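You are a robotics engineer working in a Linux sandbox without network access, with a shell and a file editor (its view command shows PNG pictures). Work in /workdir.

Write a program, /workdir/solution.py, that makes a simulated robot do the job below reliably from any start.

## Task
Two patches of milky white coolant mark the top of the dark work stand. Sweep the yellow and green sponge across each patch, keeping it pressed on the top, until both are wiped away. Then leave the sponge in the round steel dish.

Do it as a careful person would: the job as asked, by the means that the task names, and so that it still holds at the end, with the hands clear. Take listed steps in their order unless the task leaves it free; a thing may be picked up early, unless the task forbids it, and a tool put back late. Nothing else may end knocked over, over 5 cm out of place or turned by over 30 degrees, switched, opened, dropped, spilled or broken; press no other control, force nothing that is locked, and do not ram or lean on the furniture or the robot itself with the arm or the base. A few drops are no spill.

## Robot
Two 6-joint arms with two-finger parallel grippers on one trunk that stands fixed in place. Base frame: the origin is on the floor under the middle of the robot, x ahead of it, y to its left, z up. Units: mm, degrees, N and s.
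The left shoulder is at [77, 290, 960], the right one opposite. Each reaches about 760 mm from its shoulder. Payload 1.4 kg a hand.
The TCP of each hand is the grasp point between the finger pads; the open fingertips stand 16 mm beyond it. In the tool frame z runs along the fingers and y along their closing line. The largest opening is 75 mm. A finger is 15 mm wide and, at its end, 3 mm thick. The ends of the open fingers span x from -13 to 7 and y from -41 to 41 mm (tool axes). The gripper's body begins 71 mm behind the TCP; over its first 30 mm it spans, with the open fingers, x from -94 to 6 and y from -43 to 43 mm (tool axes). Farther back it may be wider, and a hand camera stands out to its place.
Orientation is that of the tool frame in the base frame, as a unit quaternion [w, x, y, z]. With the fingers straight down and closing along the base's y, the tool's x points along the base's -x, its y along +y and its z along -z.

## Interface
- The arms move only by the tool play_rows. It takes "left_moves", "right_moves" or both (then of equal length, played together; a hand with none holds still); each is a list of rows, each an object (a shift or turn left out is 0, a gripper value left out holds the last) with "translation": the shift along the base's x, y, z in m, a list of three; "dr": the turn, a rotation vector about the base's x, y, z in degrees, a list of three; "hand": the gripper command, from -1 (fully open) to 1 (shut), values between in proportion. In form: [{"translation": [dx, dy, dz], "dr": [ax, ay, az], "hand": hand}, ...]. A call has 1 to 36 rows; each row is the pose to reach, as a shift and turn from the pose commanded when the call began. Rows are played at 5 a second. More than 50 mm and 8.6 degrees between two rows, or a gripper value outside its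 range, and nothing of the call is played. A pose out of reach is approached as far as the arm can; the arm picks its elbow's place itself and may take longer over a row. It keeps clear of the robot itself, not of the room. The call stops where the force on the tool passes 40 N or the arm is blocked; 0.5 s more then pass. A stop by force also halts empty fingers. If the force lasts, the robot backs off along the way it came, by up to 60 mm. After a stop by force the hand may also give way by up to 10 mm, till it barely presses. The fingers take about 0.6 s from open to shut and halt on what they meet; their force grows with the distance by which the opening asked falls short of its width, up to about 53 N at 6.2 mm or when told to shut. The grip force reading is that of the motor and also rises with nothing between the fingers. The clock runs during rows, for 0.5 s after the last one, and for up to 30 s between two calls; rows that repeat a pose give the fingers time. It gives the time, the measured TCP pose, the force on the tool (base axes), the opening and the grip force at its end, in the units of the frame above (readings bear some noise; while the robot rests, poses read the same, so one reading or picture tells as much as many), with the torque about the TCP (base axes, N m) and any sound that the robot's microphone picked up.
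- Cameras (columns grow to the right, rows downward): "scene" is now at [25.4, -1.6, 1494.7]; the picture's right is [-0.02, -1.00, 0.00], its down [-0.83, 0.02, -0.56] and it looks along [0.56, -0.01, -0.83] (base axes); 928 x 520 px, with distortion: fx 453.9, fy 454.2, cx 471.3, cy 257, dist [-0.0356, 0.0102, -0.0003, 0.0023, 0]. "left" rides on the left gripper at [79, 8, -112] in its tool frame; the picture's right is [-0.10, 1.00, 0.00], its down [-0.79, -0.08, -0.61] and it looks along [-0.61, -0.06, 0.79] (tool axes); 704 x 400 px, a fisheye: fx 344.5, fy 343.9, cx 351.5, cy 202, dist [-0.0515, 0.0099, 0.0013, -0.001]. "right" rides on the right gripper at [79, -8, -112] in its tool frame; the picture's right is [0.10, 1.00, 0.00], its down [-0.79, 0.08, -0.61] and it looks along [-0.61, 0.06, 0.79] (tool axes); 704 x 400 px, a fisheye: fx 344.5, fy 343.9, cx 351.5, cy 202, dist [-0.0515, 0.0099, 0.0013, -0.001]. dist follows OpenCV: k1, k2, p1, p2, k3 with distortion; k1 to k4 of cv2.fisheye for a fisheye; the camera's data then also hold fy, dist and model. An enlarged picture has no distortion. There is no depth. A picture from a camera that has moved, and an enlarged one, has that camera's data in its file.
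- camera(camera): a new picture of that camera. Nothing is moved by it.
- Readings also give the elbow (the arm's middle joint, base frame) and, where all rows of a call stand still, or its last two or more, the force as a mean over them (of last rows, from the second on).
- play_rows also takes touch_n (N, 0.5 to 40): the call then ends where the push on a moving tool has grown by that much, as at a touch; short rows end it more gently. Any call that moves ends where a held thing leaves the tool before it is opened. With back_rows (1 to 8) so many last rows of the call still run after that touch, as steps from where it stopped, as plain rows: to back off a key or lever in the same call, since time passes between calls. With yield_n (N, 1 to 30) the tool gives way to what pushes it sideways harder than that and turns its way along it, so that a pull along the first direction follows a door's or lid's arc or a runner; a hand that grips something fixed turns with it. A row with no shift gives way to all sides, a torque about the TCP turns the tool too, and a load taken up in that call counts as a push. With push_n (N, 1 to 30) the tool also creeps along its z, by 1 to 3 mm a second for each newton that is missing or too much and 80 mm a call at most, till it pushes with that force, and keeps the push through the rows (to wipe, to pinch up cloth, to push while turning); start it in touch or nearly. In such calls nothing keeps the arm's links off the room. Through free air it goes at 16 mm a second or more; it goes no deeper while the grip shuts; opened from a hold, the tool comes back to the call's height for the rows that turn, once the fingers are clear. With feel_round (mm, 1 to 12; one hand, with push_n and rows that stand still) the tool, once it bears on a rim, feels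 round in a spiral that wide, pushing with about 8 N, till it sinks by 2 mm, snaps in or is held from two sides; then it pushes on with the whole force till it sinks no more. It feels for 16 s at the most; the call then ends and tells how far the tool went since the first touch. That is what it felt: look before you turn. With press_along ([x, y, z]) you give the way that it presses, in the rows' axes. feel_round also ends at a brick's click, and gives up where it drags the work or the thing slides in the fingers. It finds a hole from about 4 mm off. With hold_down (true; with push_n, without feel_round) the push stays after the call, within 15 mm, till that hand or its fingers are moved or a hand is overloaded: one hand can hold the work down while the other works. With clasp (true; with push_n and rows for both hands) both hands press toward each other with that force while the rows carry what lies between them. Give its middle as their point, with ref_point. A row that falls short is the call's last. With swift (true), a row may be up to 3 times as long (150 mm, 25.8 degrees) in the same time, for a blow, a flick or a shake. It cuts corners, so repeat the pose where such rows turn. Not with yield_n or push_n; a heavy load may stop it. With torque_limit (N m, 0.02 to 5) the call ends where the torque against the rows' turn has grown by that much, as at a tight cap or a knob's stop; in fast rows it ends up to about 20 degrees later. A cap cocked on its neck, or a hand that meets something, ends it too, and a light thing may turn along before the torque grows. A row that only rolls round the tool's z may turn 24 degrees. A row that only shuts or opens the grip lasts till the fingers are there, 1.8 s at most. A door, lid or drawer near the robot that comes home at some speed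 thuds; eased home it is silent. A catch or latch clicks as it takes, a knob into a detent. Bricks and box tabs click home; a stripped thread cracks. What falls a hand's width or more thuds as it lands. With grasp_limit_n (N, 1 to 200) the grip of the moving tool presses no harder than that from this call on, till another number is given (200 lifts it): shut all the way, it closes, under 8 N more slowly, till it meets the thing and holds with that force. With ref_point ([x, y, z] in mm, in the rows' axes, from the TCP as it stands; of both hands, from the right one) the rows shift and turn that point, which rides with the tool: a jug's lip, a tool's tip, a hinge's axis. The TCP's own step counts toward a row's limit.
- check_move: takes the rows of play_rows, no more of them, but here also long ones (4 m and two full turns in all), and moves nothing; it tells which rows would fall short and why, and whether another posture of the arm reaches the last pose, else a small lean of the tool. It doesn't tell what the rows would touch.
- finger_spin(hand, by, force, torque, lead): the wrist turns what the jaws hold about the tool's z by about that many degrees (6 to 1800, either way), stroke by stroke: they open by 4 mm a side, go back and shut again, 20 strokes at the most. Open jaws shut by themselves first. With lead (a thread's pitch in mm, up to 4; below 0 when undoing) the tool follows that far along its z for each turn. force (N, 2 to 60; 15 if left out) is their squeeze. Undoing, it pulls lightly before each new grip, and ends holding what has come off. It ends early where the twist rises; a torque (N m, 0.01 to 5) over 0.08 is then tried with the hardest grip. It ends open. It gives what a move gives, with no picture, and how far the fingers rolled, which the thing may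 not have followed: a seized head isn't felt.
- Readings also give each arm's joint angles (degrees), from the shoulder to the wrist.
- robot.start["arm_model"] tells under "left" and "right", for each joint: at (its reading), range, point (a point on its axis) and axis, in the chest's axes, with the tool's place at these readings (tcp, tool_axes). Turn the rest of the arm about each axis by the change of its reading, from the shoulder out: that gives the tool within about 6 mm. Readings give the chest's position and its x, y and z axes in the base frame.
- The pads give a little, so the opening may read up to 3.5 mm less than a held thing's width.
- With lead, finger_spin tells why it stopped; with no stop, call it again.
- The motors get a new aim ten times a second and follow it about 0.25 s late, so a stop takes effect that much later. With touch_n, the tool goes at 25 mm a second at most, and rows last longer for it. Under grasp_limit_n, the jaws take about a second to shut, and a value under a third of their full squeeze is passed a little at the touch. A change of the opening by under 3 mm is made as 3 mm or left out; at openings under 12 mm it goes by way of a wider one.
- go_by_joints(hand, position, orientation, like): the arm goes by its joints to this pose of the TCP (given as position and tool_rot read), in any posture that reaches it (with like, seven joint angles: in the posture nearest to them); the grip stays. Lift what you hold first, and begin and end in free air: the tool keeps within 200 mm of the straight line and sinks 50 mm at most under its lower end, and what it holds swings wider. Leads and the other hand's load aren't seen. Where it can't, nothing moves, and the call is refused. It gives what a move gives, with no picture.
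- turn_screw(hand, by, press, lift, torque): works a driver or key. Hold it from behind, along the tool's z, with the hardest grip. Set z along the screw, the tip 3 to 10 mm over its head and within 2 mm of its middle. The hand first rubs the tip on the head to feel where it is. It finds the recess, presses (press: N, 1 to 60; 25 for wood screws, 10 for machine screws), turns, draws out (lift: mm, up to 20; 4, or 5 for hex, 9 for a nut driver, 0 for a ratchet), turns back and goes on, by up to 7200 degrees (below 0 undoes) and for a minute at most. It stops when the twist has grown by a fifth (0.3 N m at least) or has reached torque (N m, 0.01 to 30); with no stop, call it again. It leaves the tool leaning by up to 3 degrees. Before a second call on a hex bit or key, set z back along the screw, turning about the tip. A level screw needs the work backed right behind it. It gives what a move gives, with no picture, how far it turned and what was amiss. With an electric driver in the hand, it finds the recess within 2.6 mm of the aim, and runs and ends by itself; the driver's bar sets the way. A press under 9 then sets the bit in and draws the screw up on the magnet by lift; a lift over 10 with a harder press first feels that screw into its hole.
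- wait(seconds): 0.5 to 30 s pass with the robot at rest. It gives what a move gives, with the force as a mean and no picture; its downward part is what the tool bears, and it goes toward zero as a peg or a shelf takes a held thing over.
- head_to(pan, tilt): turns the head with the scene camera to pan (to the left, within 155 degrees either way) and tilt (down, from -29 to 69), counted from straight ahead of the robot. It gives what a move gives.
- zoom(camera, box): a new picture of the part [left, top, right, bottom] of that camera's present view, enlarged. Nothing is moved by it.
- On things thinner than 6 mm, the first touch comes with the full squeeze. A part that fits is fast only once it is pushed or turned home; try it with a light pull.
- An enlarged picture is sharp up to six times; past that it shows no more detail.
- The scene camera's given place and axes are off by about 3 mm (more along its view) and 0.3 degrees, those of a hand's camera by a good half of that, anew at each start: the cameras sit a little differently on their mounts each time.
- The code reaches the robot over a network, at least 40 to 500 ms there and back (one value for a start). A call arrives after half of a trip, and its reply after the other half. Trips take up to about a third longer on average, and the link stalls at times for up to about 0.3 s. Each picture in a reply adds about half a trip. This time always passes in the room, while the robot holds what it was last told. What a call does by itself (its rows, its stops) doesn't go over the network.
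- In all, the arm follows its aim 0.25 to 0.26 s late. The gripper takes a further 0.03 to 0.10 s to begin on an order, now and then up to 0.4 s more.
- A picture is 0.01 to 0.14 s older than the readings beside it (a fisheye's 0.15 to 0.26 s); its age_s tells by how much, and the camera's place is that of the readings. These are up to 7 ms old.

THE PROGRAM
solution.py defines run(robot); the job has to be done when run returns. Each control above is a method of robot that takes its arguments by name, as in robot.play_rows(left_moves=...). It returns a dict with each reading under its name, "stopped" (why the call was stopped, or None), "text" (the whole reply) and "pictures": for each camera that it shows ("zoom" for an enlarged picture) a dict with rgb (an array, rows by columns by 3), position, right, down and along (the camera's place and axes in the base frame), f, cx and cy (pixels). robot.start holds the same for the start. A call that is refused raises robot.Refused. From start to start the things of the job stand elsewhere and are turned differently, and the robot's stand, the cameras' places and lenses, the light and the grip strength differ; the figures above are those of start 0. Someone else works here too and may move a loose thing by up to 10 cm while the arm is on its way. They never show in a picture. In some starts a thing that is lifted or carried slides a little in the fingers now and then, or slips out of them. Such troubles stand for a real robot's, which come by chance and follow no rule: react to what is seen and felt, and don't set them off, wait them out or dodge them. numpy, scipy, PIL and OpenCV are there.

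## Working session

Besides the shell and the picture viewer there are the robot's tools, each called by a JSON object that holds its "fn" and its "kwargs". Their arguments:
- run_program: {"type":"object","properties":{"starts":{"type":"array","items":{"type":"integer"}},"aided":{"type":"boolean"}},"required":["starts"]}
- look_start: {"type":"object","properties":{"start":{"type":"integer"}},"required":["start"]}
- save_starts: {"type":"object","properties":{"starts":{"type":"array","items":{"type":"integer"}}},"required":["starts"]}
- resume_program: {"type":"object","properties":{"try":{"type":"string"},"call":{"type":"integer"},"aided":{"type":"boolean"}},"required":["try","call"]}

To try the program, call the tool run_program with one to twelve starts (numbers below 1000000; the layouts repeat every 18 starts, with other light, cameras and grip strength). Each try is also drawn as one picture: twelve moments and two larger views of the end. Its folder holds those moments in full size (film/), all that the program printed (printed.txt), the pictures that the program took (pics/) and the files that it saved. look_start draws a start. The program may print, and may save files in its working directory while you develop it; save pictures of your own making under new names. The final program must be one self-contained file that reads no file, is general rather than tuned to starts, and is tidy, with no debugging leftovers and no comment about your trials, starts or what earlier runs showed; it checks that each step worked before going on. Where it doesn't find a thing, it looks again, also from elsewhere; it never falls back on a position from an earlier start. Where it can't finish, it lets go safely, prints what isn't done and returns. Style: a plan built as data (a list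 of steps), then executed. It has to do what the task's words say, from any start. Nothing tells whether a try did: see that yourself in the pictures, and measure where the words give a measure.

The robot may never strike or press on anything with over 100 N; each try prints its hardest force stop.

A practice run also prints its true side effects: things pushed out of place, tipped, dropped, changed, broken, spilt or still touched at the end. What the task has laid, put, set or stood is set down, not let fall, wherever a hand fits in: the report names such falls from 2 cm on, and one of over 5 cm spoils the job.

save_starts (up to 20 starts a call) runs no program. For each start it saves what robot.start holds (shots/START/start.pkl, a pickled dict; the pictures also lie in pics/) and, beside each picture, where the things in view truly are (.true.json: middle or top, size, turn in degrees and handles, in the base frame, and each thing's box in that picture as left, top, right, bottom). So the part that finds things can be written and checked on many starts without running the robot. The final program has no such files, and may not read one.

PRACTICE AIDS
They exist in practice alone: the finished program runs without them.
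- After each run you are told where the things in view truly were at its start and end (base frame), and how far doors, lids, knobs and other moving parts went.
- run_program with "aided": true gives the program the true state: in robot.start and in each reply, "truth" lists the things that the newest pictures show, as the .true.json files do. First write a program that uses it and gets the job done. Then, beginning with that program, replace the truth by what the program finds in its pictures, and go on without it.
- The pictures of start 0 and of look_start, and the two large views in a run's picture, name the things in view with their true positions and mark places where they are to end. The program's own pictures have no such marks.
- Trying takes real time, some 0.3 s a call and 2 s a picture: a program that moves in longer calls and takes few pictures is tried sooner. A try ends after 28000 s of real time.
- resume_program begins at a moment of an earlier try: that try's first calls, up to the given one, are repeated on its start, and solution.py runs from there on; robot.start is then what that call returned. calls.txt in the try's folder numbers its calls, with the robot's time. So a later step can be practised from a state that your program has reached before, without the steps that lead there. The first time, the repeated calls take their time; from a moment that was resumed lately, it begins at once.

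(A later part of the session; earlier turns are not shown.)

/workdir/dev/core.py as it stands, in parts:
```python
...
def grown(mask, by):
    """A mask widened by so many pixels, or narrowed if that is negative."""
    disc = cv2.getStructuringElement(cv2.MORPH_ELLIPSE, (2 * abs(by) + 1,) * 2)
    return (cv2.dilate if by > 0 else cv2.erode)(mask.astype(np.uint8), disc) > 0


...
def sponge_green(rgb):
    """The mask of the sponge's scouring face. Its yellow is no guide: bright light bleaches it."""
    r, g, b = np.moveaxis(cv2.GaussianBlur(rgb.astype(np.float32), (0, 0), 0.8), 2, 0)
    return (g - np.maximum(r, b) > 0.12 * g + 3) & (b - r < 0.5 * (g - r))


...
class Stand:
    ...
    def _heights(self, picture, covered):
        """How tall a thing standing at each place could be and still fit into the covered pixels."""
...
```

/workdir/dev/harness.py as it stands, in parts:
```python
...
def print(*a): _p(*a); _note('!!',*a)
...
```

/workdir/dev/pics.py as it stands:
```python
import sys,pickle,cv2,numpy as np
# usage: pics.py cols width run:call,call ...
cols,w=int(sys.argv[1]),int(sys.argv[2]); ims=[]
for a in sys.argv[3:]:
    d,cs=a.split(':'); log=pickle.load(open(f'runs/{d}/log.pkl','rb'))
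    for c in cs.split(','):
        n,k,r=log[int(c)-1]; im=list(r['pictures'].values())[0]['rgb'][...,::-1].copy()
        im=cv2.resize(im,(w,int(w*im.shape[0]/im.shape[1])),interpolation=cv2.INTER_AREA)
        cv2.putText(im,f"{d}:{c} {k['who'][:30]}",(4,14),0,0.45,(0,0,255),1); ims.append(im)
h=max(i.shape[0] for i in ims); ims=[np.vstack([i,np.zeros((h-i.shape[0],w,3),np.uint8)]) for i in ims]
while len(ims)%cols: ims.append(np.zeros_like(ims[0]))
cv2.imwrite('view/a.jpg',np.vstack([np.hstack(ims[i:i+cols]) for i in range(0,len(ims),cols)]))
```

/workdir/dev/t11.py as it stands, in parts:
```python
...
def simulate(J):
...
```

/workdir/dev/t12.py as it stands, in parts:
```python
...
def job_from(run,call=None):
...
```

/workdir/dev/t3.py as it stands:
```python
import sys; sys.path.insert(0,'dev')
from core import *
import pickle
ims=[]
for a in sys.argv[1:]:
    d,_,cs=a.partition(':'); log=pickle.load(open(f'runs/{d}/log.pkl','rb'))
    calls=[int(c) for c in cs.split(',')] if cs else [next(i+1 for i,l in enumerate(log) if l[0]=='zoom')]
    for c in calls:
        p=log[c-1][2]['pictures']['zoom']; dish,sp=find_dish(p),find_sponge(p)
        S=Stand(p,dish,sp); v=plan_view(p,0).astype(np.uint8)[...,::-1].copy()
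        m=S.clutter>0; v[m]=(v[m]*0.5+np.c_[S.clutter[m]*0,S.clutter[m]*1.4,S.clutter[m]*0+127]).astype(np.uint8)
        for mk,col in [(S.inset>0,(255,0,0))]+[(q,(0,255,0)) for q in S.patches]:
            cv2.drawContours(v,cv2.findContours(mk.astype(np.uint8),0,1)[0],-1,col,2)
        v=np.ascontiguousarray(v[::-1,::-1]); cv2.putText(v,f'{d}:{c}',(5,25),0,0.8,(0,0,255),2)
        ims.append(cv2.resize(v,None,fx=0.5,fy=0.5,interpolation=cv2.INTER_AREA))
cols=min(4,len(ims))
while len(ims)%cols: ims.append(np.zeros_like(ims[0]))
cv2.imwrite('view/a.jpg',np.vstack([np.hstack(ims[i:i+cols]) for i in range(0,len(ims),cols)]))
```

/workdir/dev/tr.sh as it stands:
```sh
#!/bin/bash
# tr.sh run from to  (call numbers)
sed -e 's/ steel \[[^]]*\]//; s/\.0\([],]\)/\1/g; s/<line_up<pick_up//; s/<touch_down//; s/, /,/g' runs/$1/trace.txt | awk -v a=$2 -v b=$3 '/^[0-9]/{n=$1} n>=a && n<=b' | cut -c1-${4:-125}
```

View /workdir/view/a.jpg

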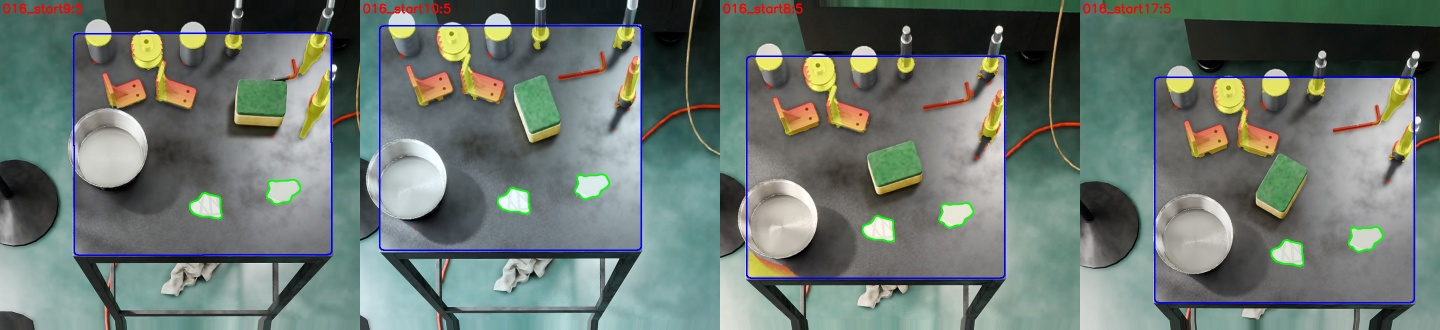

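```bash
cd /workdir && cat > dev/ed.py <<'EOF'
class Ed:
    def __init__(s,f='dev/core.py'): s.f=f; s.s=open(f).read()
    def rep(s,a,b,n=1):
        assert s.s.count(a)==n,(a,s.s.count(a)); s.s=s.s.replace(a,b)
    def block(s,start,end,new):
        a=s.s.index(start); b=s.s.index(end,a); s.s=s.s[:a]+new+s.s[b:]
    def save(s): open(s.f,'w').write(s.s)
EOF
python - <<'EOF'
import sys; sys.path.insert(0,'dev')
from ed import Ed
e=Ed()
e.rep('''        for patch in patches:
            known |= grown(patch, 8)
        self.clutter = self._heights(picture, grown(grown(~bare & ~known, -3), 2))
''','''        covered = ~bare & ~known
        for patch in patches:
            covered &= ~grown(patch, 8)
        self.clutter = self._heights(picture, grown(grown(covered, -3), 2))
        # Low marks right beside the sponge and the dish are the borders of their shadows.
        self.clutter[grown(known, 35) & (self.clutter < 50)] = 0
''')
e.save()
EOF
cat > dev/t13.py <<'EOF'
import sys; sys.path.insert(0,'dev')
from t12 import *
import t11
for r in sys.argv[1:]:
    try: J=job_from(r); print(r,len(J.patches),' | '.join(t11.simulate(J)))
    except Exception as x: print(r,'EXC',repr(x))
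EOF
python dev/t13.py 016_start9 016_start10 011_start9 010_start9 010_start10 006_start{0,1,2,3,4,5,6,7}; dev/tr.sh 016_start8 6 62 130
```

```text
016_start9 2 drag r40 e67 130->(525,-186,87) | pick r25 h87 e75 | wipe h70 L89 e83 | wipe h30 L143 e94 | show | set(460,-40,-30) | pick l25 h-30 e74 | dish l h-30 e84
016_start10 2 drag r50 e63 105->(545,-40,20) | pick r25 h20 e62 | wipe h60 L92 e75 | wipe h50 L137 e59 | NOSHOW | set(460,0,-15) | pick l25 h-15 e83 | dish l h-10 e112
011_start9 2 drag r40 e67 130->(525,-186,87) | pick r25 h87 e74 | wipe h70 L89 e83 | wipe h30 L143 e94 | show | set(460,-40,-30) | pick l25 h-30 e74 | dish l h-30 e84
010_start9 EXC FileNotFoundError(2, 'No such file or directory')
010_start10 EXC FileNotFoundError(2, 'No such file or directory')
006_start0 1 drag r25 e61 105->(475,-64,88) | pick r15 h88 e72 | wipe h80 L79 e45 | NOSHOW | set(460,-20,-30) | pick l25 h-30 e79 | dish l h-30 e112
006_start1 2 drag r25 e63 55->(529,-123,-43) | pick r25 h-43 e69 | wipe h-50 L134 e79 | wipe h-10 L146 e67 | show | set(420,-20,-15) | pick l25 h-15 e89 | dish l h-10 e112
006_start2 2 pick r25 h-19 e85 | wipe h-50 L135 e94 | wipe h40 L140 e107 | show | set(400,-40,-30) | pick l25 h-30 e91 | dish l h-30 e118
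006_start3 2 drag r25 e65 55->(506,-54,90) | pick r25 h90 e66 | wipe h80 L85 e94 | wipe h40 L140 e97 | show | set(420,-20,-15) | pick l25 h-15 e89 | dish l h-10 e110
006_start4 2 drag r40 e62 55->(574,-67,18) | pick r30 h18 e65 | !! there is no room to sweep across a patch
006_start5 2 pick r25 h10 e78 | wipe h-50 L135 e95 | wipe h90 L132 e87 | show | dish r h90 e69
006_start6 2 drag r25 e69 80->(456,-64,-63) | pick r25 h-63 e72 | wipe h-50 L135 e85 | wipe h60 L133 e91 | show | set(400,-20,-15) | pick l25 h-15 e94 | dish l h-10 e126
006_start7 2 drag r30 e58 80->(503,-59,-38) | pick r25 h-38 e66 | !! there is no room to sweep across a patch
6 look<survey sponge[512,11,736]
    find_dish [400. 231.]
    find_sponge ([512.5,8.6],-73)
    find_sponge ([502.5,8.4],-73)
7 approach<draw_nearer t10.4 r n12 [483.2,-12.1,868.9] F[-8.3,-7.1,-1.4] g75.0/0.1 q[34,43,0,70,40,90,0] 
8 approach<draw_nearer t11.8 r n4 [517.4,11.2,801.9] F[-9.5,-6.7,0.9] g75.0/0.1 q[34,59,0,57,38,90,0] 
9 sight<draw_nearer sponge[512,11,736]
    fit_sponge ([514.6,15.5,736.6],-70.2,[-1.4,0.4])
10 grip<draw_nearer t14.2 r n5 [518.9,13,802.6] F[-4.9,-3.5,0.4] g30.4/0.1 q[34,59,0,57,38,90,0] 
11 settle<draw_nearer t15.3 r n2 [519.7,16.3,779.7] F[-7.4,-6,1.2] g30.4/0.1 q[34,62,0,56,36,90,0] 
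12 lower<draw_nearer t16.7 r n3 [520.3,17.4,778.1] F[-5.6,-4.5,1.3] g30.4/0.1 q[34,63,0,55,36,90,0] 
13 lower<draw_nearer t17.9 r n3 [522.9,19.4,778.4] F[0.4,-0.3,0.9] g30.4/0.0 q[34,63,0,55,35,90,0] 
14 lower<draw_nearer t19.3 r n3 [523,19.8,776.4] F[0.6,-0.9,1.1] g30.4/0.0 q[34,63,0,56,35,90,0] 
15 lower<draw_nearer t20.6 r n3 [523.4,19.5,774.1] F[-0.6,0.3,2.4] g30.4/0.1 q[34,63,0,56,35,90,0] 
16 lower<draw_nearer t21.9 r n3 [523.8,20.6,771.6] F[1.6,0.5,1.5] g30.4/0.0 q[34,63,0,56,34,90,0] 
17 lower<draw_nearer t23.2 r n3 [524.2,20.6,771.1] F[-2.2,-1.7,2.1] g30.4/0.2 q[34,63,0,56,33,90,0] 
18 lower<draw_nearer t24.5 r n3 [525,21.4,770.6] F[-1.9,-1.7,2.6] g30.4/0.1 q[34,63,0,56,33,90,0] 
19 lower<draw_nearer t25.9 r n3 [525.5,21.6,769.4] F[-1.4,-1.8,4.1] g30.4/0.0 q[34,63,0,56,33,90,0] 
20 lower<draw_nearer t27.2 r n3 [526.2,22,768.4] F[-2.3,-1.1,3.8] g30.4/0.1 q[34,64,0,56,32,90,0] 
21 lower<draw_nearer t28.5 r n3 [526.9,22.7,767.3] F[-1.5,-2.1,4.8] g30.4/0.1 q[34,64,0,56,32,90,0] 
22 draw_nearer t31.6 r n12 [479.1,-9.5,766.3] F[4.4,3.8,2.1] g30.4/0.1 q[34,47,0,90,10,90,0] 
23 draw_nearer t33.5 r n6 [452.2,-29.4,787.7] F[0,-0.3,-2] g30.4/0.0 q[34,43,0,90,22,90,0] 
24 grip<draw_nearer t35.5 r n5 [452.3,-29.1,788] F[-1,-0.1,-1.9] g75.0/0.0 q[34,43,0,90,22,90,0] 
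25 rise<park<survey t36.8 r n3 [451.9,-30,853.2] F[-3.8,-4,-1.5] g75.0/0.0 q[34,37,0,83,35,90,0] 
26 park<survey t39.7 r n11 [241.8,-284,998.3] F[1.3,0.8,0.6] g75.0/0.0 q[4,-14,0,112,77,90,4] 
27 look<survey sponge[451,-30,736]
    find_dish [400. 231.]
    find_sponge ([451.5,-32.7],-74)
    find_sponge ([442.9,-32.1],-74)
28 approach<pick_up t45.4 r n22 [425.1,-77.5,872.2] F[-6,-3,0.1] g75.0/0.0 q[27,33,0,84,55,65,-77] 
29 approach<pick_up t46.9 r n4 [457.1,-57.6,802] F[-8,-3.9,0] g75.0/0.0 q[27,48,0,77,49,65,-76] 
30 sight sponge[451,-30,736]
    fit_sponge ([450.8,-22.1,733.7],108.9,[-1.8,-0.8])
31 settle t48.5 r n3 [457.9,-32.7,778.5] F[3.6,0.6,1.4] g75.0/0.1 q[30,51,0,77,43,65,-77] 
32 settle t49.4 r n1 [453.8,-34.7,774] F[0.7,0.1,1.4] g75.0/0.0 q[30,51,0,78,43,65,-77] 
33 grip<calibrate_camera t51.5 r n5 [453,-34.4,773.1] F[0.7,0,0.7] g3.1/0.1 q[30,51,0,78,43,65,-77] 
34 calibrate_camera sponge[451,-30,736]
    find_fingertip [2.13896488 8.86558893]
35 grip<calibrate_camera t53.9 r n5 [452.8,-34.4,772.8] F[-0.3,-1.1,0.9] g74.6/0.0 q[30,51,0,78,43,65,-77] 
36 sight sponge[451,-30,736]
    fit_sponge ([452.8,-23.5,730.8],108.6,[-1.8,-1.1])
37 creep t55.3 r n2 [452.8,-34.5,772.7] F[-1.3,0.1,1.1] g74.6/0.1 q[30,51,0,78,43,65,-77] 
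38 creep t56.4 r n2 [453.6,-33.9,773] F[-3.9,-2.6,0.3] g74.6/0.2 q[30,51,0,78,43,65,-77] 
39 creep t57.5 r n2 [452.5,-33.6,768.7] F[-4.4,-2,0.2] g74.6/0.1 q[30,52,0,78,43,65,-77] 
40 sight sponge[451,-30,736]
    fit_sponge ([452.5,-23.1,730.7],108.7,[-1.8,-1])
41 creep t58.9 r n2 [454.7,-32.1,769] F[-3.7,-1.9,0.7] g74.6/0.0 q[30,52,0,77,43,65,-77] 
42 creep t60.1 r n2 [454,-31.1,766.3] F[-3.3,-1.3,0] g74.6/0.0 q[30,52,0,77,42,65,-77] 
43 creep t61.2 r n2 [453.5,-28.2,763.6] F[-2.8,-1.8,1.7] g74.6/0.0 q[31,52,0,77,42,65,-76] 
44 creep t62.3 r n2 [452.5,-27.8,758.9] F[-2.4,-2.2,0.9] g74.6/0.1 q[31,53,0,77,41,65,-76] 
45 creep t63.4 r n2 [452.5,-26.9,754.3] F[-5.3,-2.1,1.5] g74.6/0.2 q[31,54,0,77,41,65,-76] 
46 sight sponge[451,-30,736]
    fit_sponge ([452.9,-23.5,730.1],107.8,[-2.9,0.1])
47 creep t64.8 r n2 [452.1,-24.3,752.1] F[-3.5,-3.5,1.5] g74.6/0.1 q[31,54,0,77,41,65,-76] 
48 creep t65.9 r n2 [451.7,-22.9,748.2] F[-4.2,-3.2,1.4] g74.6/0.0 q[31,55,0,77,40,65,-76] 
49 creep t67.0 r n2 [450.9,-21.5,744.1] F[-3.7,-2.5,1.3] g74.6/0.1 q[31,55,0,77,40,65,-75] 
50 sight sponge[451,-30,736]
    fit_sponge ([451.3,-23.1,731.8],110,[-0.3,-1.6])
51 grip<pick_up t69.5 r n5 [452.2,-20.3,745.7] F[-2.5,-1.8,2.8] g31.0/12.4 q[31,55,0,76,40,65,-75] 
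52 pick_up sponge[452,-29,737]
    find_sponge_end 102
53 settle<lift<pick_up t71.0 r n3 [446,-21.6,755] F[2,0.2,-2.9] g30.8/11.3 q[32,54,0,76,43,65,-75] 
54 settle<lift<pick_up t72.1 r n2 [454.3,-18.7,772.8] F[7.9,4,-2] g30.8/11.5 q[32,53,0,74,44,65,-75] 
55 check_hold<pick_up sponge[452,-26,760]
    find_sponge_end 94
56 carry<wipe t74.6 r n6 [471.2,-108.5,773.2] F[8.5,0.9,-2.5] g30.8/11.2 q[21,44,0,91,30,68,-55] 
57 check_hold<carry<wipe sponge[468,-114,762]
    find_sponge_end 93
58 look<dish_has_moved<wipe sponge[468,-114,762]
    find_dish [400. 231.]
59 settle<wipe t76.3 r n2 [479.8,-106.9,769.5] F[0,1.1,2.4] g30.8/11.1 q[21,44,0,92,26,69,-54] 
60 settle<wipe t77.4 r n2 [471.5,-110.3,754] F[-6.5,-1.7,0.7] g30.8/11.5 q[21,46,0,93,25,68,-54] 
61 lower<wipe t78.7 r n3 [470.5,-110.1,752.4] F[-1.8,-0.9,1.1] g30.8/11.7 q[21,46,0,93,25,68,-54] 
62 lower<wipe t80.0 r n3 [471.6,-109.6,749.7] F[-0.9,0.1,2.5] g30.8/11.2 q[21,46,0,93,25,68,-54] 
```

```bash
cd /workdir && python dev/t3.py 006_start0 006_start4 006_start7 006_start3
```

```text
(no output)
```

View /workdir/view/a.jpg

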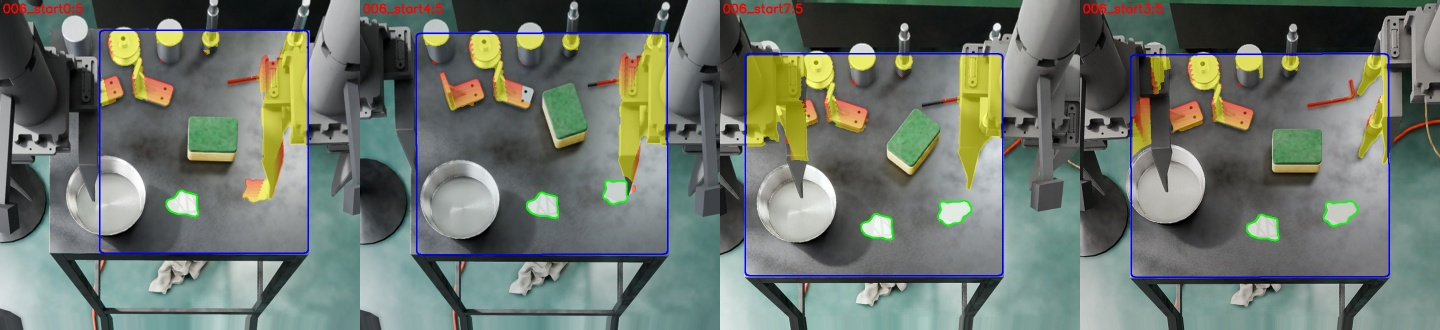

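```bash
cd /workdir && cat dev/core.py dev/harness.py > solution.py && python -c "import solution"
```

```text
(no output)
```

{"fn": "run_program", "kwargs": {"starts": [9,18,19,20,21,22], "aided": true}}

```text
start 9: the program ran to its end; ended at 262 s after 175 calls; force stops 0; side effects: none; picture: runs/017_start9/film.png
truly, at the start (base frame, mm): sponge middle [643.0, -162.0, 736.0]; steel parts dish middle [538.0, 132.0, 741.0], turned -88.0 degrees; stepped steel shaft middle [650.0, -278.0, 762.0], turned 120.0 degrees; hex key middle [715.0, -190.0, 722.0], turned -80.0 degrees; cast angle bracket middle [671.0, 1.0, 742.0], turned -108.0 degrees; stepped steel shaft middle [765.0, -275.0, 762.0], turned -90.0 degrees; dark work stand middle [575.0, -50.0, 360.0], turned -90.0 degrees; stepped steel shaft middle [765.0, -110.0, 762.0], turned -60.0 degrees; cast angle bracket middle [669.0, 101.0, 742.0], turned -69.0 degrees; round aluminium billet middle [755.0, -30.0, 740.0], turned -30.0 degrees
truly, at the end (base frame, mm): sponge middle [543.0, 131.0, 750.0]; steel parts dish middle [538.0, 132.0, 741.0], turned -88.0 degrees; low pedestal fan rotor middle [236.0, 571.0, 900.0], turned to 0.0 degrees (shut 0.0, open 360.0)
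truly, parts that move: low pedestal fan rotor turns from 0 (shut) to 360 (open) degrees: 0 at the start, 0 to 0 on the way, 0 at the end
Trying to wipe both patches away: the sponge does not lie as it was seen.
Done: both patches are wiped away and the sponge lies in the dish.

start 18: the program ran to its end; ended at 285 s after 179 calls; force stops 0; side effects: none; picture: runs/017_start18/film.png
truly, at the start (base frame, mm): sponge middle [568.0, -64.0, 736.0]; steel parts dish middle [442.0, 139.0, 741.0], turned -174.0 degrees; stepped steel shaft middle [650.0, -228.0, 762.0], turned 120.0 degrees; hex key middle [715.0, -140.0, 722.0], turned -80.0 degrees; cast angle bracket middle [669.0, 151.0, 742.0], turned -69.0 degrees; cast angle bracket middle [671.0, 51.0, 742.0], turned -108.0 degrees
truly, at the end (base frame, mm): sponge middle [450.0, 137.0, 750.0]; steel parts dish middle [442.0, 139.0, 741.0], turned -174.0 degrees; low pedestal fan rotor middle [236.0, 621.0, 900.0], turned to 0.0 degrees (shut 0.0, open 360.0)
truly, parts that move: low pedestal fan rotor turns from 0 (shut) to 360 (open) degrees: 0 at the start, 0 to 0 on the way, 0 at the end
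Done: both patches are wiped away and the sponge lies in the dish.

start 19: the program ran to its end; ended at 443 s after 318 calls; force stops 0; side effects: none; picture: runs/017_start19/film.png
truly, at the start (base frame, mm): sponge middle [573.0, -130.0, 736.0]; steel parts dish middle [468.0, 204.0, 741.0], turned 5.0 degrees; stepped steel shaft middle [600.0, -228.0, 762.0], turned 120.0 degrees; cast angle bracket middle [619.0, 151.0, 742.0], turned -69.0 degrees; cast angle bracket middle [621.0, 51.0, 742.0], turned -108.0 degrees; hex key middle [665.0, -140.0, 722.0], turned -80.0 degrees; dark work stand middle [525.0, 0.0, 360.0], turned -90.0 degrees; stepped steel shaft middle [715.0, -225.0, 762.0], turned -90.0 degrees; stepped steel shaft middle [715.0, -60.0, 762.0], turned -60.0 degrees; turned pulley middle [705.0, 110.0, 733.0], turned 0.0 degrees; round aluminium billet middle [705.0, 20.0, 740.0], turned -30.0 degrees
truly, at the end (base frame, mm): sponge middle [472.0, 198.0, 750.0]; steel parts dish middle [468.0, 204.0, 741.0], turned 5.0 degrees; low pedestal fan rotor middle [186.0, 621.0, 900.0], turned to 0.0 degrees (shut 0.0, open 360.0); stepped steel shaft middle [600.0, -228.0, 762.0], turned 120.0 degrees
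truly, parts that move: low pedestal fan rotor turns from 0 (shut) to 360 (open) degrees: 0 at the start, 0 to 0 on the way, 0 at the end
Trying to wipe both patches away: the sponge does not lie as it was seen.
Trying to wipe both patches away: the right arm fell short of its goal.
Trying to let go and clear the hands: the right arm fell short of its goal.
Trying to wipe both patches away: the right arm fell short of its goal.
Trying to let go and clear the hands: the right arm fell short of its goal.
Trying to wipe both patches away: the right arm fell short of its goal.
Trying to let go and clear the hands: the right arm fell short of its goal.
Trying to wipe both patches away: the right arm fell short of its goal.
Trying to let go and clear the hands: the right arm fell short of its goal.
Trying to wipe both patches away: the right arm fell short of its goal.
Trying to let go and clear the hands: the right arm fell short of its goal.
Done: both patches are wiped away and the sponge lies in the dish.

start 20: the program ran to its end; ended at 232 s after 168 calls; force stops 0; side effects: none; picture: runs/017_start20/film.png
truly, at the start (base frame, mm): sponge middle [511.0, -129.0, 736.0]; steel parts dish middle [428.0, 165.0, 741.0], turned -109.0 degrees; stepped steel shaft middle [550.0, -228.0, 762.0], turned 120.0 degrees; hex key middle [615.0, -140.0, 722.0], turned -80.0 degrees; cast angle bracket middle [569.0, 151.0, 742.0], turned -69.0 degrees; cast angle bracket middle [571.0, 51.0, 742.0], turned -108.0 degrees; stepped steel shaft middle [665.0, -225.0, 762.0], turned -90.0 degrees; stepped steel shaft middle [665.0, -60.0, 762.0], turned -60.0 degrees; round aluminium billet middle [655.0, 20.0, 740.0], turned -30.0 degrees;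 turned pulley middle [655.0, 110.0, 733.0], turned 0.0 degrees; dark work stand middle [475.0, 0.0, 360.0], turned -90.0 degrees; round aluminium billet middle [660.0, 200.0, 740.0], turned 30.0 degrees
truly, at the end (base frame, mm): sponge middle [436.0, 161.0, 750.0]; steel parts dish middle [428.0, 165.0, 741.0], turned -109.0 degrees; low pedestal fan rotor middle [136.0, 621.0, 900.0], turned to 0.0 degrees (shut 0.0, open 360.0); stepped steel shaft middle [550.0, -228.0, 762.0], turned 120.0 degrees; cast angle bracket middle [569.0, 151.0, 742.0], turned -69.0 degrees
truly, parts that move: low pedestal fan rotor turns from 0 (shut) to 360 (open) degrees: 0 at the start, 0 to 0 on the way, 0 at the end
Trying to wipe both patches away: the right arm fell short of its goal.
Trying to let go and clear the hands: the right arm fell short of its goal.
Done: both patches are wiped away and the sponge lies in the dish.

start 21: the program ran to its end; ended at 239 s after 186 calls; force stops 0; side effects: none; picture: runs/017_start21/film.png
truly, at the start (base frame, mm): sponge middle [542.0, -72.0, 736.0]; steel parts dish middle [464.0, 178.0, 741.0], turned -124.0 degrees; stepped steel shaft middle [600.0, -228.0, 762.0], turned 120.0 degrees; cast angle bracket middle [619.0, 151.0, 742.0], turned -69.0 degrees; cast angle bracket middle [621.0, 51.0, 742.0], turned -108.0 degrees; hex key middle [665.0, -140.0, 722.0], turned -80.0 degrees; round aluminium billet middle [710.0, 200.0, 740.0], turned 30.0 degrees; turned pulley middle [705.0, 110.0, 733.0], turned 0.0 degrees; dark work stand middle [525.0, 0.0, 360.0], turned -90.0 degrees; stepped steel shaft middle [715.0, -225.0, 762.0], turned -90.0 degrees; stepped steel shaft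 middle [715.0, -60.0, 762.0], turned -60.0 degrees; round aluminium billet middle [705.0, 20.0, 740.0], turned -30.0 degrees
truly, at the end (base frame, mm): sponge middle [461.0, 187.0, 750.0]; steel parts dish middle [458.0, 193.0, 741.0], turned -130.0 degrees; low pedestal fan rotor middle [186.0, 621.0, 900.0], turned to 0.0 degrees (shut 0.0, open 360.0); stepped steel shaft middle [600.0, -228.0, 762.0], turned 120.0 degrees
truly, parts that move: low pedestal fan rotor turns from 0 (shut) to 360 (open) degrees: 0 at the start, 0 to 0 on the way, 0 at the end
Trying to leave the sponge in the dish: the sponge does not lie as it was seen.
Trying to leave the sponge in the dish: the sponge does not lie as it was seen.
Done: both patches are wiped away and the sponge lies in the dish.

start 22: the program ran to its end; ended at 422 s after 299 calls; force stops 0; side effects: none; picture: runs/017_start22/film.png
truly, at the start (base frame, mm): sponge middle [618.0, -48.0, 736.0]; steel parts dish middle [438.0, 152.0, 741.0], turned -11.0 degrees; stepped steel shaft middle [650.0, -228.0, 762.0], turned 120.0 degrees; hex key middle [715.0, -140.0, 722.0], turned -80.0 degrees; dark work stand middle [575.0, 0.0, 360.0], turned -90.0 degrees; cast angle bracket middle [671.0, 51.0, 742.0], turned -108.0 degrees; stepped steel shaft middle [765.0, -60.0, 762.0], turned -60.0 degrees; round aluminium billet middle [755.0, 20.0, 740.0], turned -30.0 degrees
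truly, at the end (base frame, mm): sponge middle [466.0, -45.0, 736.0]; steel parts dish middle [438.0, 152.0, 741.0], turned -11.0 degrees; low pedestal fan rotor middle [236.0, 621.0, 900.0], turned to 0.0 degrees (shut 0.0, open 360.0)
truly, parts that move: low pedestal fan rotor turns from 0 (shut) to 360 (open) degrees: 0 at the start, 0 to 0 on the way, 0 at the end
Trying to leave the sponge in the dish: the sponge does not lie as it was seen.
Trying to leave the sponge in the dish: the sponge does not lie as it was seen.
Trying to leave the sponge in the dish: the sponge does not lie as it was seen.
Trying to leave the sponge in the dish: the sponge does not lie as it was seen.
Trying to leave the sponge in the dish: the sponge does not lie as it was seen.
Trying to leave the sponge in the dish: the sponge does not lie as it was seen.
Trying to leave the sponge in the dish: the sponge does not lie as it was seen.
Trying to leave the sponge in the dish: the sponge does not lie as it was seen.
Not done: leave the sponge in the dish.
```

```bash
cd /workdir && cat > dev/why.sh <<'EOF'
#!/bin/bash
# why.sh run before [max]: the lines before each trouble
sed -e 's/ steel \[[^]]*\]//; s/\.0\([],]\)/\1/g; s/<line_up<pick_up//; s/<touch_down//; s/, /,/g' runs/$1/trace.txt | grep -m${3:-3} -B$2 '^!! Try' | cut -c1-140
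EOF
chmod +x dev/why.sh; for r in 22 21; do echo == $r; dev/why.sh 017_start$r 5 2; done; echo == 9;  dev/why.sh 017_start9 5 1; echo == 19; dev/why.sh 017_start19 5 2; echo == 20; dev/why.sh 017_start20 6 2
```

```text
== 22
140 creep t225.7 l n2 [465.5,-51.5,754] F[-4.7,2.8,1.7] g75.0/0.1 q[42,58,0,70,26,97,9] 
141 creep t226.9 l n2 [467.9,-51.8,751] F[-5.4,3.5,1.5] g75.0/0.0 q[42,59,0,69,25,97,9] 
142 creep t228.1 l n2 [468.1,-52,748.2] F[-6.5,4.7,1.2] g75.0/0.1 q[42,60,0,69,25,97,9] 
143 sight sponge[466,-45,736]
    fit_sponge None
!! Trying to leave the sponge in the dish: the sponge does not lie as it was seen.
--
167 creep t259.8 l n2 [464.9,-49.7,753.6] F[-3.2,1.7,1.2] g74.9/0.1 q[42,58,0,70,25,97,9] 
168 creep t260.9 l n2 [466.5,-49.7,750.7] F[-4.8,3.5,1.4] g74.9/0.0 q[42,59,0,70,25,97,9] 
169 creep t262.1 l n2 [466.7,-49.9,746.2] F[-5.3,3.7,1.4] g74.9/0.1 q[42,59,0,69,25,97,9] 
170 sight sponge[466,-45,736]
    fit_sponge ([488.1,-65.7,732.4],-35.9,[4.6,-9])
!! Trying to leave the sponge in the dish: the sponge does not lie as it was seen.
== 21
108 calibrate_camera sponge[449,60,736]
    find_fingertip None
109 grip<calibrate_camera t157.1 l n5 [417.4,-23.9,774.7] F[0.8,-0.6,0.3] g75.0/0.1 q[44,45,0,91,19,103,26] 
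110 sight sponge[449,60,736]
    fit_sponge None
!! Trying to leave the sponge in the dish: the sponge does not lie as it was seen.
--
137 creep t189.9 l n2 [452.4,65.2,764.3] F[-4.1,-1.3,6.3] g74.8/0.1 q[32,40,0,104,7,100,20] 
138 creep t190.9 l n2 [455.1,64.5,762] F[-2.3,-3.4,7.1] g74.8/0.2 q[32,40,0,104,5,100,20] 
139 creep t191.8 l n2 [456.2,64.3,759.6] F[-1.1,-3.9,7.5] g74.8/0.1 q[32,40,0,105,4,100,20] 
140 sight sponge[457,76,745]
    fit_sponge None
!! Trying to leave the sponge in the dish: the sponge does not lie as it was seen.
== 9
34 calibrate_camera sponge[510,-192,736]
    find_fingertip [-4.7433477   4.32611784]
35 grip<calibrate_camera t52.4 r n5 [528.5,-196,773.1] F[4.1,1.2,0] g75.0/0.1 q[7,52,0,77,43,61,-81] 
36 sight sponge[484,-190,736]
    fit_sponge None
!! Trying to wipe both patches away: the sponge does not lie as it was seen.
== 19
33 calibrate_camera sponge[515,-147,736]
    find_fingertip None
34 grip<calibrate_camera t45.6 r n5 [524.9,-118,766.2] F[2.5,1.9,-0.9] g74.8/0.1 q[24,57,0,67,45,113,64] 
35 sight sponge[502,-173,736]
    fit_sponge None
!! Trying to wipe both patches away: the sponge does not lie as it was seen.
--
80 lower<wipe t93.2 r n3 [500,-128.7,738.6] F[-3.9,-3.6,4.9] g31.1/12.5 q[25,58,0,72,47,115,85] 
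81 lower<wipe t94.4 r n3 [499.8,-128.5,738] F[-3.6,-1.7,7.4] g31.1/13.0 q[25,58,0,72,47,116,85] 
82 wipe t97.6 r n13 [421,-178.4,736.6] F[3.3,3.3,3.8] g30.9/11.6 q[23,37,0,117,15,116,84] 
83 wipe t100.8 r n13 [464.4,-154.6,738.7] F[-8.6,-4.1,12.4] g30.6/9.9 q[24,58,0,74,55,117,83] 
84 wipe t104.4 r n15 [415.4,-203.3,736.2] F[3.8,4.7,5.3] g30.8/11.5 q[19,33,0,125,6,114,80] 
!! Trying to wipe both patches away: the right arm fell short of its goal.
== 20
49 lower<wipe t51.8 r n3 [442.5,-108.3,744] F[-1.8,-2.2,4.3] g31.3/11.6 q[30,44,0,98,28,114,79] 
50 lower<wipe t53.0 r n3 [443.1,-108.5,742.5] F[-3,-1.8,6.3] g31.3/12.2 q[30,45,0,98,27,114,79] 
51 lower<wipe t54.2 r n3 [443,-108.2,741.6] F[-2.5,-2.2,7.5] g31.3/12.2 q[30,45,0,98,27,114,79] 
52 wipe t57.4 r n13 [376.6,-175.3,742.2] F[3.3,3.3,3.5] g31.3/11.4 q[26,28,0,134,0,113,75] 
53 wipe t60.5 r n13 [418.3,-139.8,739] F[-5.8,-5.1,12.4] g31.0/9.9 q[29,45,0,99,35,117,77] 
54 wipe t64.1 r n15 [370.1,-202.7,742.9] F[3.9,4.4,4.5] g31.0/10.9 q[21,25,0,141,-8,111,70] 
!! Trying to wipe both patches away: the right arm fell short of its goal.
55 settle<lift<carry<recover t65.5 r n3 [324.8,-224.1,750.8] F[2.2,2.1,-3.2] g31.3/11.2 q[21,19,0,142,5,112,69] 
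!! Trying to let go and clear the hands: the right arm fell short of its goal.
```

```bash
cd /workdir && cat > dev/t14.py <<'EOF'
import sys,pickle,numpy as np
# strokes: measured end, aim - pose, force, true sponge
for d in sys.argv[1:]:
    log=pickle.load(open(f'runs/{d}/log.pkl','rb')); aim={}; print(d); n=0
    for i,(name,k,r) in enumerate(log):
        if name!='play_rows': continue
        h='left' if 'left_moves' in k else 'right'; p=np.array(r[h+'_position'])
        if h not in aim: aim[h]=p.copy(); continue
        aim[h]=p.copy() if r['stopped'] else aim[h]+1000*np.array(k[h+'_moves'][-1]['translation'])
        w=k['who']; nxt=log[i+1][1]['who'] if i+1<len(log) else ''
        if w=='wipe' or w.startswith('stroke') or (w.startswith('lower') and 'wipe' in w and not nxt.startswith('lower')):
            print(f" {i+1} {w[:5]} {p.round().astype(int).tolist()} lag{(aim[h]-p).round().astype(int).tolist()} F{np.round(r[h+'_contact_force']).astype(int).tolist()}".replace(', ',','),end='\n' if n%2 else ' |'); n+=1
    print()
EOF
python dev/t14.py 016_start17 016_start10 017_start18; python dev/pics.py 3 470 017_start22:143,170 017_start21:127,131,140 017_start22:137; sed -e 's/ steel \[[^]]*\]//' runs/017_start21/trace.txt | awk '/^[0-9]/{n=$1} n>=114 && n<=136' | grep -v creep | cut -c1-110
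```

```text
016_start17
 46 lower [435,-160,744] lag[-1,-1,-11] F[-4,-2,8] | 47 wipe [368,-232,744] lag[-36,-13,-11] F[3,3,5]
 48 wipe [432,-175,742] lag[4,17,-8] F[-6,-5,8] | 49 wipe [354,-262,744] lag[-38,-10,-10] F[3,4,5]
 50 wipe [445,-171,742] lag[4,17,-8] F[-5,-5,8] | 51 wipe [334,-234,743] lag[-37,-12,-10] F[4,2,3]
 52 wipe [425,-147,741] lag[4,16,-8] F[-1,-2,7] | 53 wipe [342,-247,743] lag[-36,-12,-10] F[3,4,4]
 54 wipe [435,-162,741] lag[5,18,-8] F[-5,-4,7] | 68 lower [407,-74,748] lag[-4,0,-9] F[-3,-2,7]
 69 wipe [311,-21,748] lag[-24,-9,-9] F[4,2,2] | 70 wipe [406,-61,746] lag[2,-13,-10] F[-4,0,6]
 71 wipe [295,-12,747] lag[-28,-13,-12] F[4,1,4] | 72 wipe [412,-60,746] lag[2,-13,-11] F[-6,0,7]
 73 wipe [283,-42,747] lag[-27,-16,-12] F[5,0,4] | 74 wipe [400,-90,745] lag[4,-12,-10] F[-5,0,6]
 75 wipe [290,-34,746] lag[-28,-14,-12] F[4,-1,4] | 76 wipe [407,-74,745] lag[3,-13,-10] F[-6,0,7]

016_start10
 71 lower [443,-74,742] lag[-3,-1,-14] F[-3,-2,6] | 72 wipe [525,-110,743] lag[-3,-11,-15] F[-6,0,4]
 73 wipe [472,-71,744] lag[-29,-3,-17] F[1,-2,4] | 74 wipe [530,-106,742] lag[-4,-14,-18] F[-7,0,7]
 75 wipe [456,-61,744] lag[-32,-6,-19] F[5,0,2] | 76 wipe [518,-130,742] lag[-6,-16,-17] F[-6,1,5]
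 77 wipe [448,-85,742] lag[-37,-6,-20] F[4,-1,4] | 78 wipe [519,-121,740] lag[-2,-15,-18] F[-7,1,6]
 79 wipe [452,-75,742] lag[-35,-6,-20] F[4,0,4] | 97 lower [507,11,744] lag[-6,-3,-19] F[-7,-4,7]
 98 wipe [424,100,744] lag[-27,-5,-20] F[5,0,4] | 99 wipe [508,26,744] lag[-6,-19,-21] F[-8,-3,5]
 100 wipe [410,108,744] lag[-30,-7,-22] F[5,1,3] | 101 wipe [512,18,744] lag[-6,-20,-23] F[-6,0,5]
 102 wipe [397,90,743] lag[-34,-12,-25] F[4,1,4] | 103 wipe [496,-2,742] lag[-9,-21,-24] F[-6,-1,5]
 104 wipe [403,94,744] lag[-31,-10,-25] F[2,-1,5] | 105 wipe [501,8,743] lag[-8,-22,-24] F[-5,-1,6]

017_start18
 78 lower [523,-157,744] lag[-2,-1,-20] F[-3,-1,8] | 79 wipe [476,-151,744] lag[-34,-6,-20] F[7,1,3]
 80 wipe [509,-152,741] lag[13,-6,-19] F[-7,0,8] | 81 wipe [456,-142,743] lag[-39,-8,-21] F[5,0,5]
 82 wipe [519,-143,741] lag[13,-7,-19] F[-7,0,7] | 83 wipe [453,-167,743] lag[-36,-14,-20] F[5,2,4]
 84 wipe [519,-170,741] lag[13,-10,-19] F[-7,-1,7] | 85 wipe [457,-166,743] lag[-40,-7,-20] F[6,0,4]
 86 wipe [519,-163,741] lag[13,-6,-19] F[-7,0,8] | 103 lower [496,-4,746] lag[-2,-1,-20] F[-3,-2,7]
 104 wipe [444,9,746] lag[-30,-12,-21] F[5,1,4] | 105 wipe [490,8,744] lag[8,-11,-21] F[-8,-2,6]
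 106 wipe [421,13,746] lag[-32,-16,-22] F[5,1,4] | 107 wipe [494,10,744] lag[8,-12,-21] F[-7,-2,6]
 108 wipe [421,-14,745] lag[-32,-18,-22] F[5,2,4] | 109 wipe [493,-18,744] lag[9,-11,-20] F[-7,-2,7]
 110 wipe [422,-7,745] lag[-33,-15,-22] F[5,1,3] | 111 wipe [494,-4,744] lag[9,-11,-20] F[-8,-2,6]

114 look<survey<sponge_in_dish sponge[449.0, 60.0, 736.0]
    find_dish [466. 181.]
    find_sponge ([451.3, 63.2], -8)
    find_sponge ([442.7, 61.8], -8)
115 look<survey sponge[449.0, 60.0, 736.0]
    find_dish [466. 181.]
    find_sponge ([451.3, 63.3], -8)
    find_sponge ([442.6, 61.9], -8)
116 approach<pick_up t165.7 l n9 [393.5, 91.0, 869.2] F[-3.2, 4.0, -0.9] g75.0/0.1 q[33, 19, 0, 108, 29, 99, 2
117 approach<pick_up t167.1 l n4 [425.4, 68.5, 801.6] F[-5.8, 4.1, 0.9] g75.0/0.1 q[33, 33, 0, 103, 20, 100, 2
118 sight<line_up<pick_up sponge[449.0, 60.0, 736.0]
    fit_sponge ([456.7, 54.3, 729.8], -8.5, [-2.7, -0.9])
119 settle<line_up<pick_up t168.5 l n4 [444.0, 55.3, 770.4] F[-3.4, 2.5, 1.6] g75.0/0.0 q[35, 40, 0, 100, 14, 
120 grip<calibrate_camera<line_up<pick_up t174.9 l n5 [445.8, 51.4, 771.8] F[-2.1, 0.7, 1.0] g4.0/0.0 q[35, 40
121 calibrate_camera<line_up<pick_up sponge[451.0, 69.0, 736.0]
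    find_fingertip [2.66584794 4.64092959]
122 grip<calibrate_camera<line_up<pick_up t177.0 l n5 [446.9, 51.9, 772.1] F[-0.9, -0.6, 0.9] g75.0/0.0 q[35, 
123 sight<line_up<pick_up sponge[452.0, 69.0, 736.0]
    fit_sponge ([457.0, 64.0, 731.1], -6.5, [-2.2, -0.9])
125 sight<line_up<pick_up sponge[451.0, 69.0, 737.0]
    fit_sponge ([455.2, 65.7, 733.1], -6.3, [-1.9, 0.5])Traceback (most recent call last):
  File "/workdir/dev/pics.py", line 7, in <module>
    n,k,r=log[int(c)-1]; im=list(r['pictures'].values())[0]['rgb'][...,::-1].copy()
                            ~~~~~~~~~~~~~~~~~~~~~~~~~~~~^^^
IndexError: list index out of range
```

```bash
cd /workdir && python dev/pics.py 3 470 017_start22:143,170 017_start21:118,121,125,140; grep -B1 fit_sponge runs/017_start22/trace.txt | sed -e 's/ steel \[[^]]*\]//; s/<line_up<pick_up//' | grep -v '^--' | paste - - | cut -c1-120 | sed -n 7,22p
```

```text
125 sight sponge[466.0, -45.0, 736.0]	    fit_sponge ([470.4, -53.0, 733.4], -30.1, [-2.2, -1.9])
130 sight sponge[466.0, -45.0, 736.0]	    fit_sponge ([467.1, -52.8, 733.4], -31.7, [1.9, -2.6])
133 sight sponge[466.0, -45.0, 736.0]	    fit_sponge ([466.9, -51.5, 733.6], -31.4, [2.1, -3.1])
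138 sight sponge[466.0, -45.0, 736.0]	    fit_sponge ([467.9, -51.8, 735.3], -31.5, [0.7, -0.8])
143 sight sponge[466.0, -45.0, 736.0]	    fit_sponge None
151 sight sponge[466.0, -45.0, 736.0]	    fit_sponge ([470.0, -53.3, 733.6], -30.5, [-1.7, -1.8])
156 sight sponge[466.0, -45.0, 736.0]	    fit_sponge ([466.0, -51.1, 730.5], -31.5, [2.3, -2.6])
160 sight sponge[466.0, -45.0, 736.0]	    fit_sponge ([465.3, -51.8, 729.6], -32.5, [3.8, -1.7])
165 sight sponge[466.0, -45.0, 736.0]	    fit_sponge ([467.4, -50.4, 732.4], -31.2, [0.3, -0.7])
170 sight sponge[466.0, -45.0, 736.0]	    fit_sponge ([488.1, -65.7, 732.4], -35.9, [4.6, -9.0])
178 sight sponge[466.0, -45.0, 736.0]	    fit_sponge ([469.1, -52.3, 730.4], -30.3, [-1.9, -1.7])
180 sight sponge[466.0, -45.0, 736.0]	    fit_sponge ([464.7, -52.1, 729.2], -32.3, [4.0, -2.5])
182 sight sponge[466.0, -45.0, 736.0]	    fit_sponge ([464.9, -52.3, 729.5], -32.7, [3.7, -2.2])
187 sight sponge[466.0, -45.0, 736.0]	    fit_sponge ([466.7, -51.8, 732.5], -31.1, [0.3, -0.4])
191 sight sponge[466.0, -45.0, 736.0]	    fit_sponge None
199 sight sponge[466.0, -45.0, 736.0]	    fit_sponge ([469.1, -52.5, 730.6], -30.4, [-2.0, -1.0])
```

View /workdir/view/a.jpg

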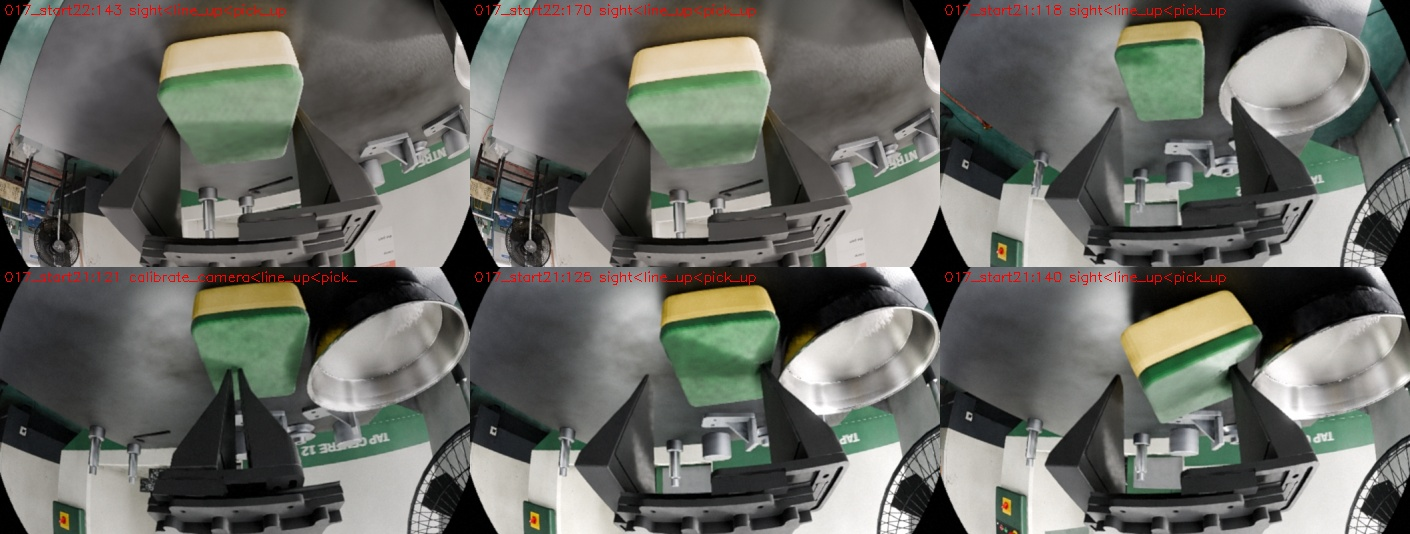

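```bash
cd /workdir && cat > dev/t15.py <<'EOF'
import sys; sys.path.insert(0,'dev')
from core import *
import pickle
ims=[]
for a in sys.argv[1:]:
    d,_,cs=a.partition(':'); log=pickle.load(open(f'runs/{d}/log.pkl','rb'))
    for c in map(int,cs.split(',')):
        p=list(log[c-1][2]['pictures'].values())[0]; im=p['rgb'][...,::-1].copy()
        m=grown(grown(sponge_green(p['rgb']),-2),2)
        cv2.drawContours(im,cv2.findContours(m.astype(np.uint8),1,1)[0],-1,(0,0,255),1)
        ims.append(im[:300,150:560])
cols=min(4,len(ims))
while len(ims)%cols: ims.append(np.zeros_like(ims[0]))
cv2.imwrite('view/a.jpg',np.vstack([np.hstack(ims[i:i+cols]) for i in range(0,len(ims),cols)]))
EOF
python dev/t15.py 017_start22:138,143,170; dev/tr.sh 017_start21 119 136 110
```

```text
119 settle t168.5 l n4 [444,55.3,770.4] F[-3.4,2.5,1.6] g75.0/0.0 q[35,40,0,100,14,103,23] 
120 grip<calibrate_camera t174.9 l n5 [445.8,51.4,771.8] F[-2.1,0.7,1] g4.0/0.0 q[35,40,0,100,13,103,23] 
121 calibrate_camera sponge[451,69,736]
    find_fingertip [2.66584794 4.64092959]
122 grip<calibrate_camera t177.0 l n5 [446.9,51.9,772.1] F[-0.9,-0.6,0.9] g75.0/0.0 q[35,40,0,100,13,103,23] 
123 sight sponge[452,69,736]
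    fit_sponge ([457,64,731.1],-6.5,[-2.2,-0.9])
124 creep t178.1 l n2 [445.1,53.7,768.8] F[-0.1,-0.4,0.9] g75.0/0.1 q[35,40,0,101,12,103,23] 
125 sight sponge[451,69,737]
    fit_sponge ([455.2,65.7,733.1],-6.3,[-1.9,0.5])
126 creep t179.2 l n2 [446,58.1,767.1] F[2.5,-3.5,-0.2] g75.0/0.0 q[34,40,0,101,12,103,23] 
127 creep t180.2 l n2 [445.9,58.6,767.3] F[2,-3.9,0.7] g75.0/0.0 q[34,40,0,102,11,102,22] 
128 creep t181.1 l n2 [446,59.2,768] F[2.8,-4.9,0.3] g74.8/0.1 q[34,40,0,102,10,102,22] 
129 creep t182.1 l n2 [446.5,60.2,768.9] F[3.5,-4.6,0] g74.8/0.3 q[33,39,0,103,10,101,22] 
130 creep t183.1 l n2 [447.2,61.7,769.1] F[1.5,-4.4,-0.5] g74.8/0.0 q[33,39,0,104,9,101,21] 
131 creep t184.1 l n2 [447.4,64.6,769.7] F[1.7,-4.7,-0.3] g74.8/0.0 q[33,39,0,104,9,100,21] 
132 creep t185.0 l n2 [448,66,770.1] F[2.2,-4.4,0.3] g74.8/0.1 q[32,39,0,104,8,100,21] 
133 creep t186.0 l n2 [447.9,65.9,768.7] F[2.1,-4.6,1.5] g74.8/0.1 q[32,39,0,105,8,100,21] 
134 creep t187.0 l n2 [447.9,66,768.5] F[-1,-2.9,3.2] g74.8/0.0 q[32,39,0,105,8,100,21] 
135 creep t187.9 l n2 [448,66.1,768.3] F[-4.7,-2.5,4.6] g74.8/0.1 q[32,39,0,105,8,100,21] 
136 creep t188.9 l n2 [451,65.5,766.1] F[-8.2,0.5,5.7] g74.8/0.1 q[32,39,0,104,7,100,20] 
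```

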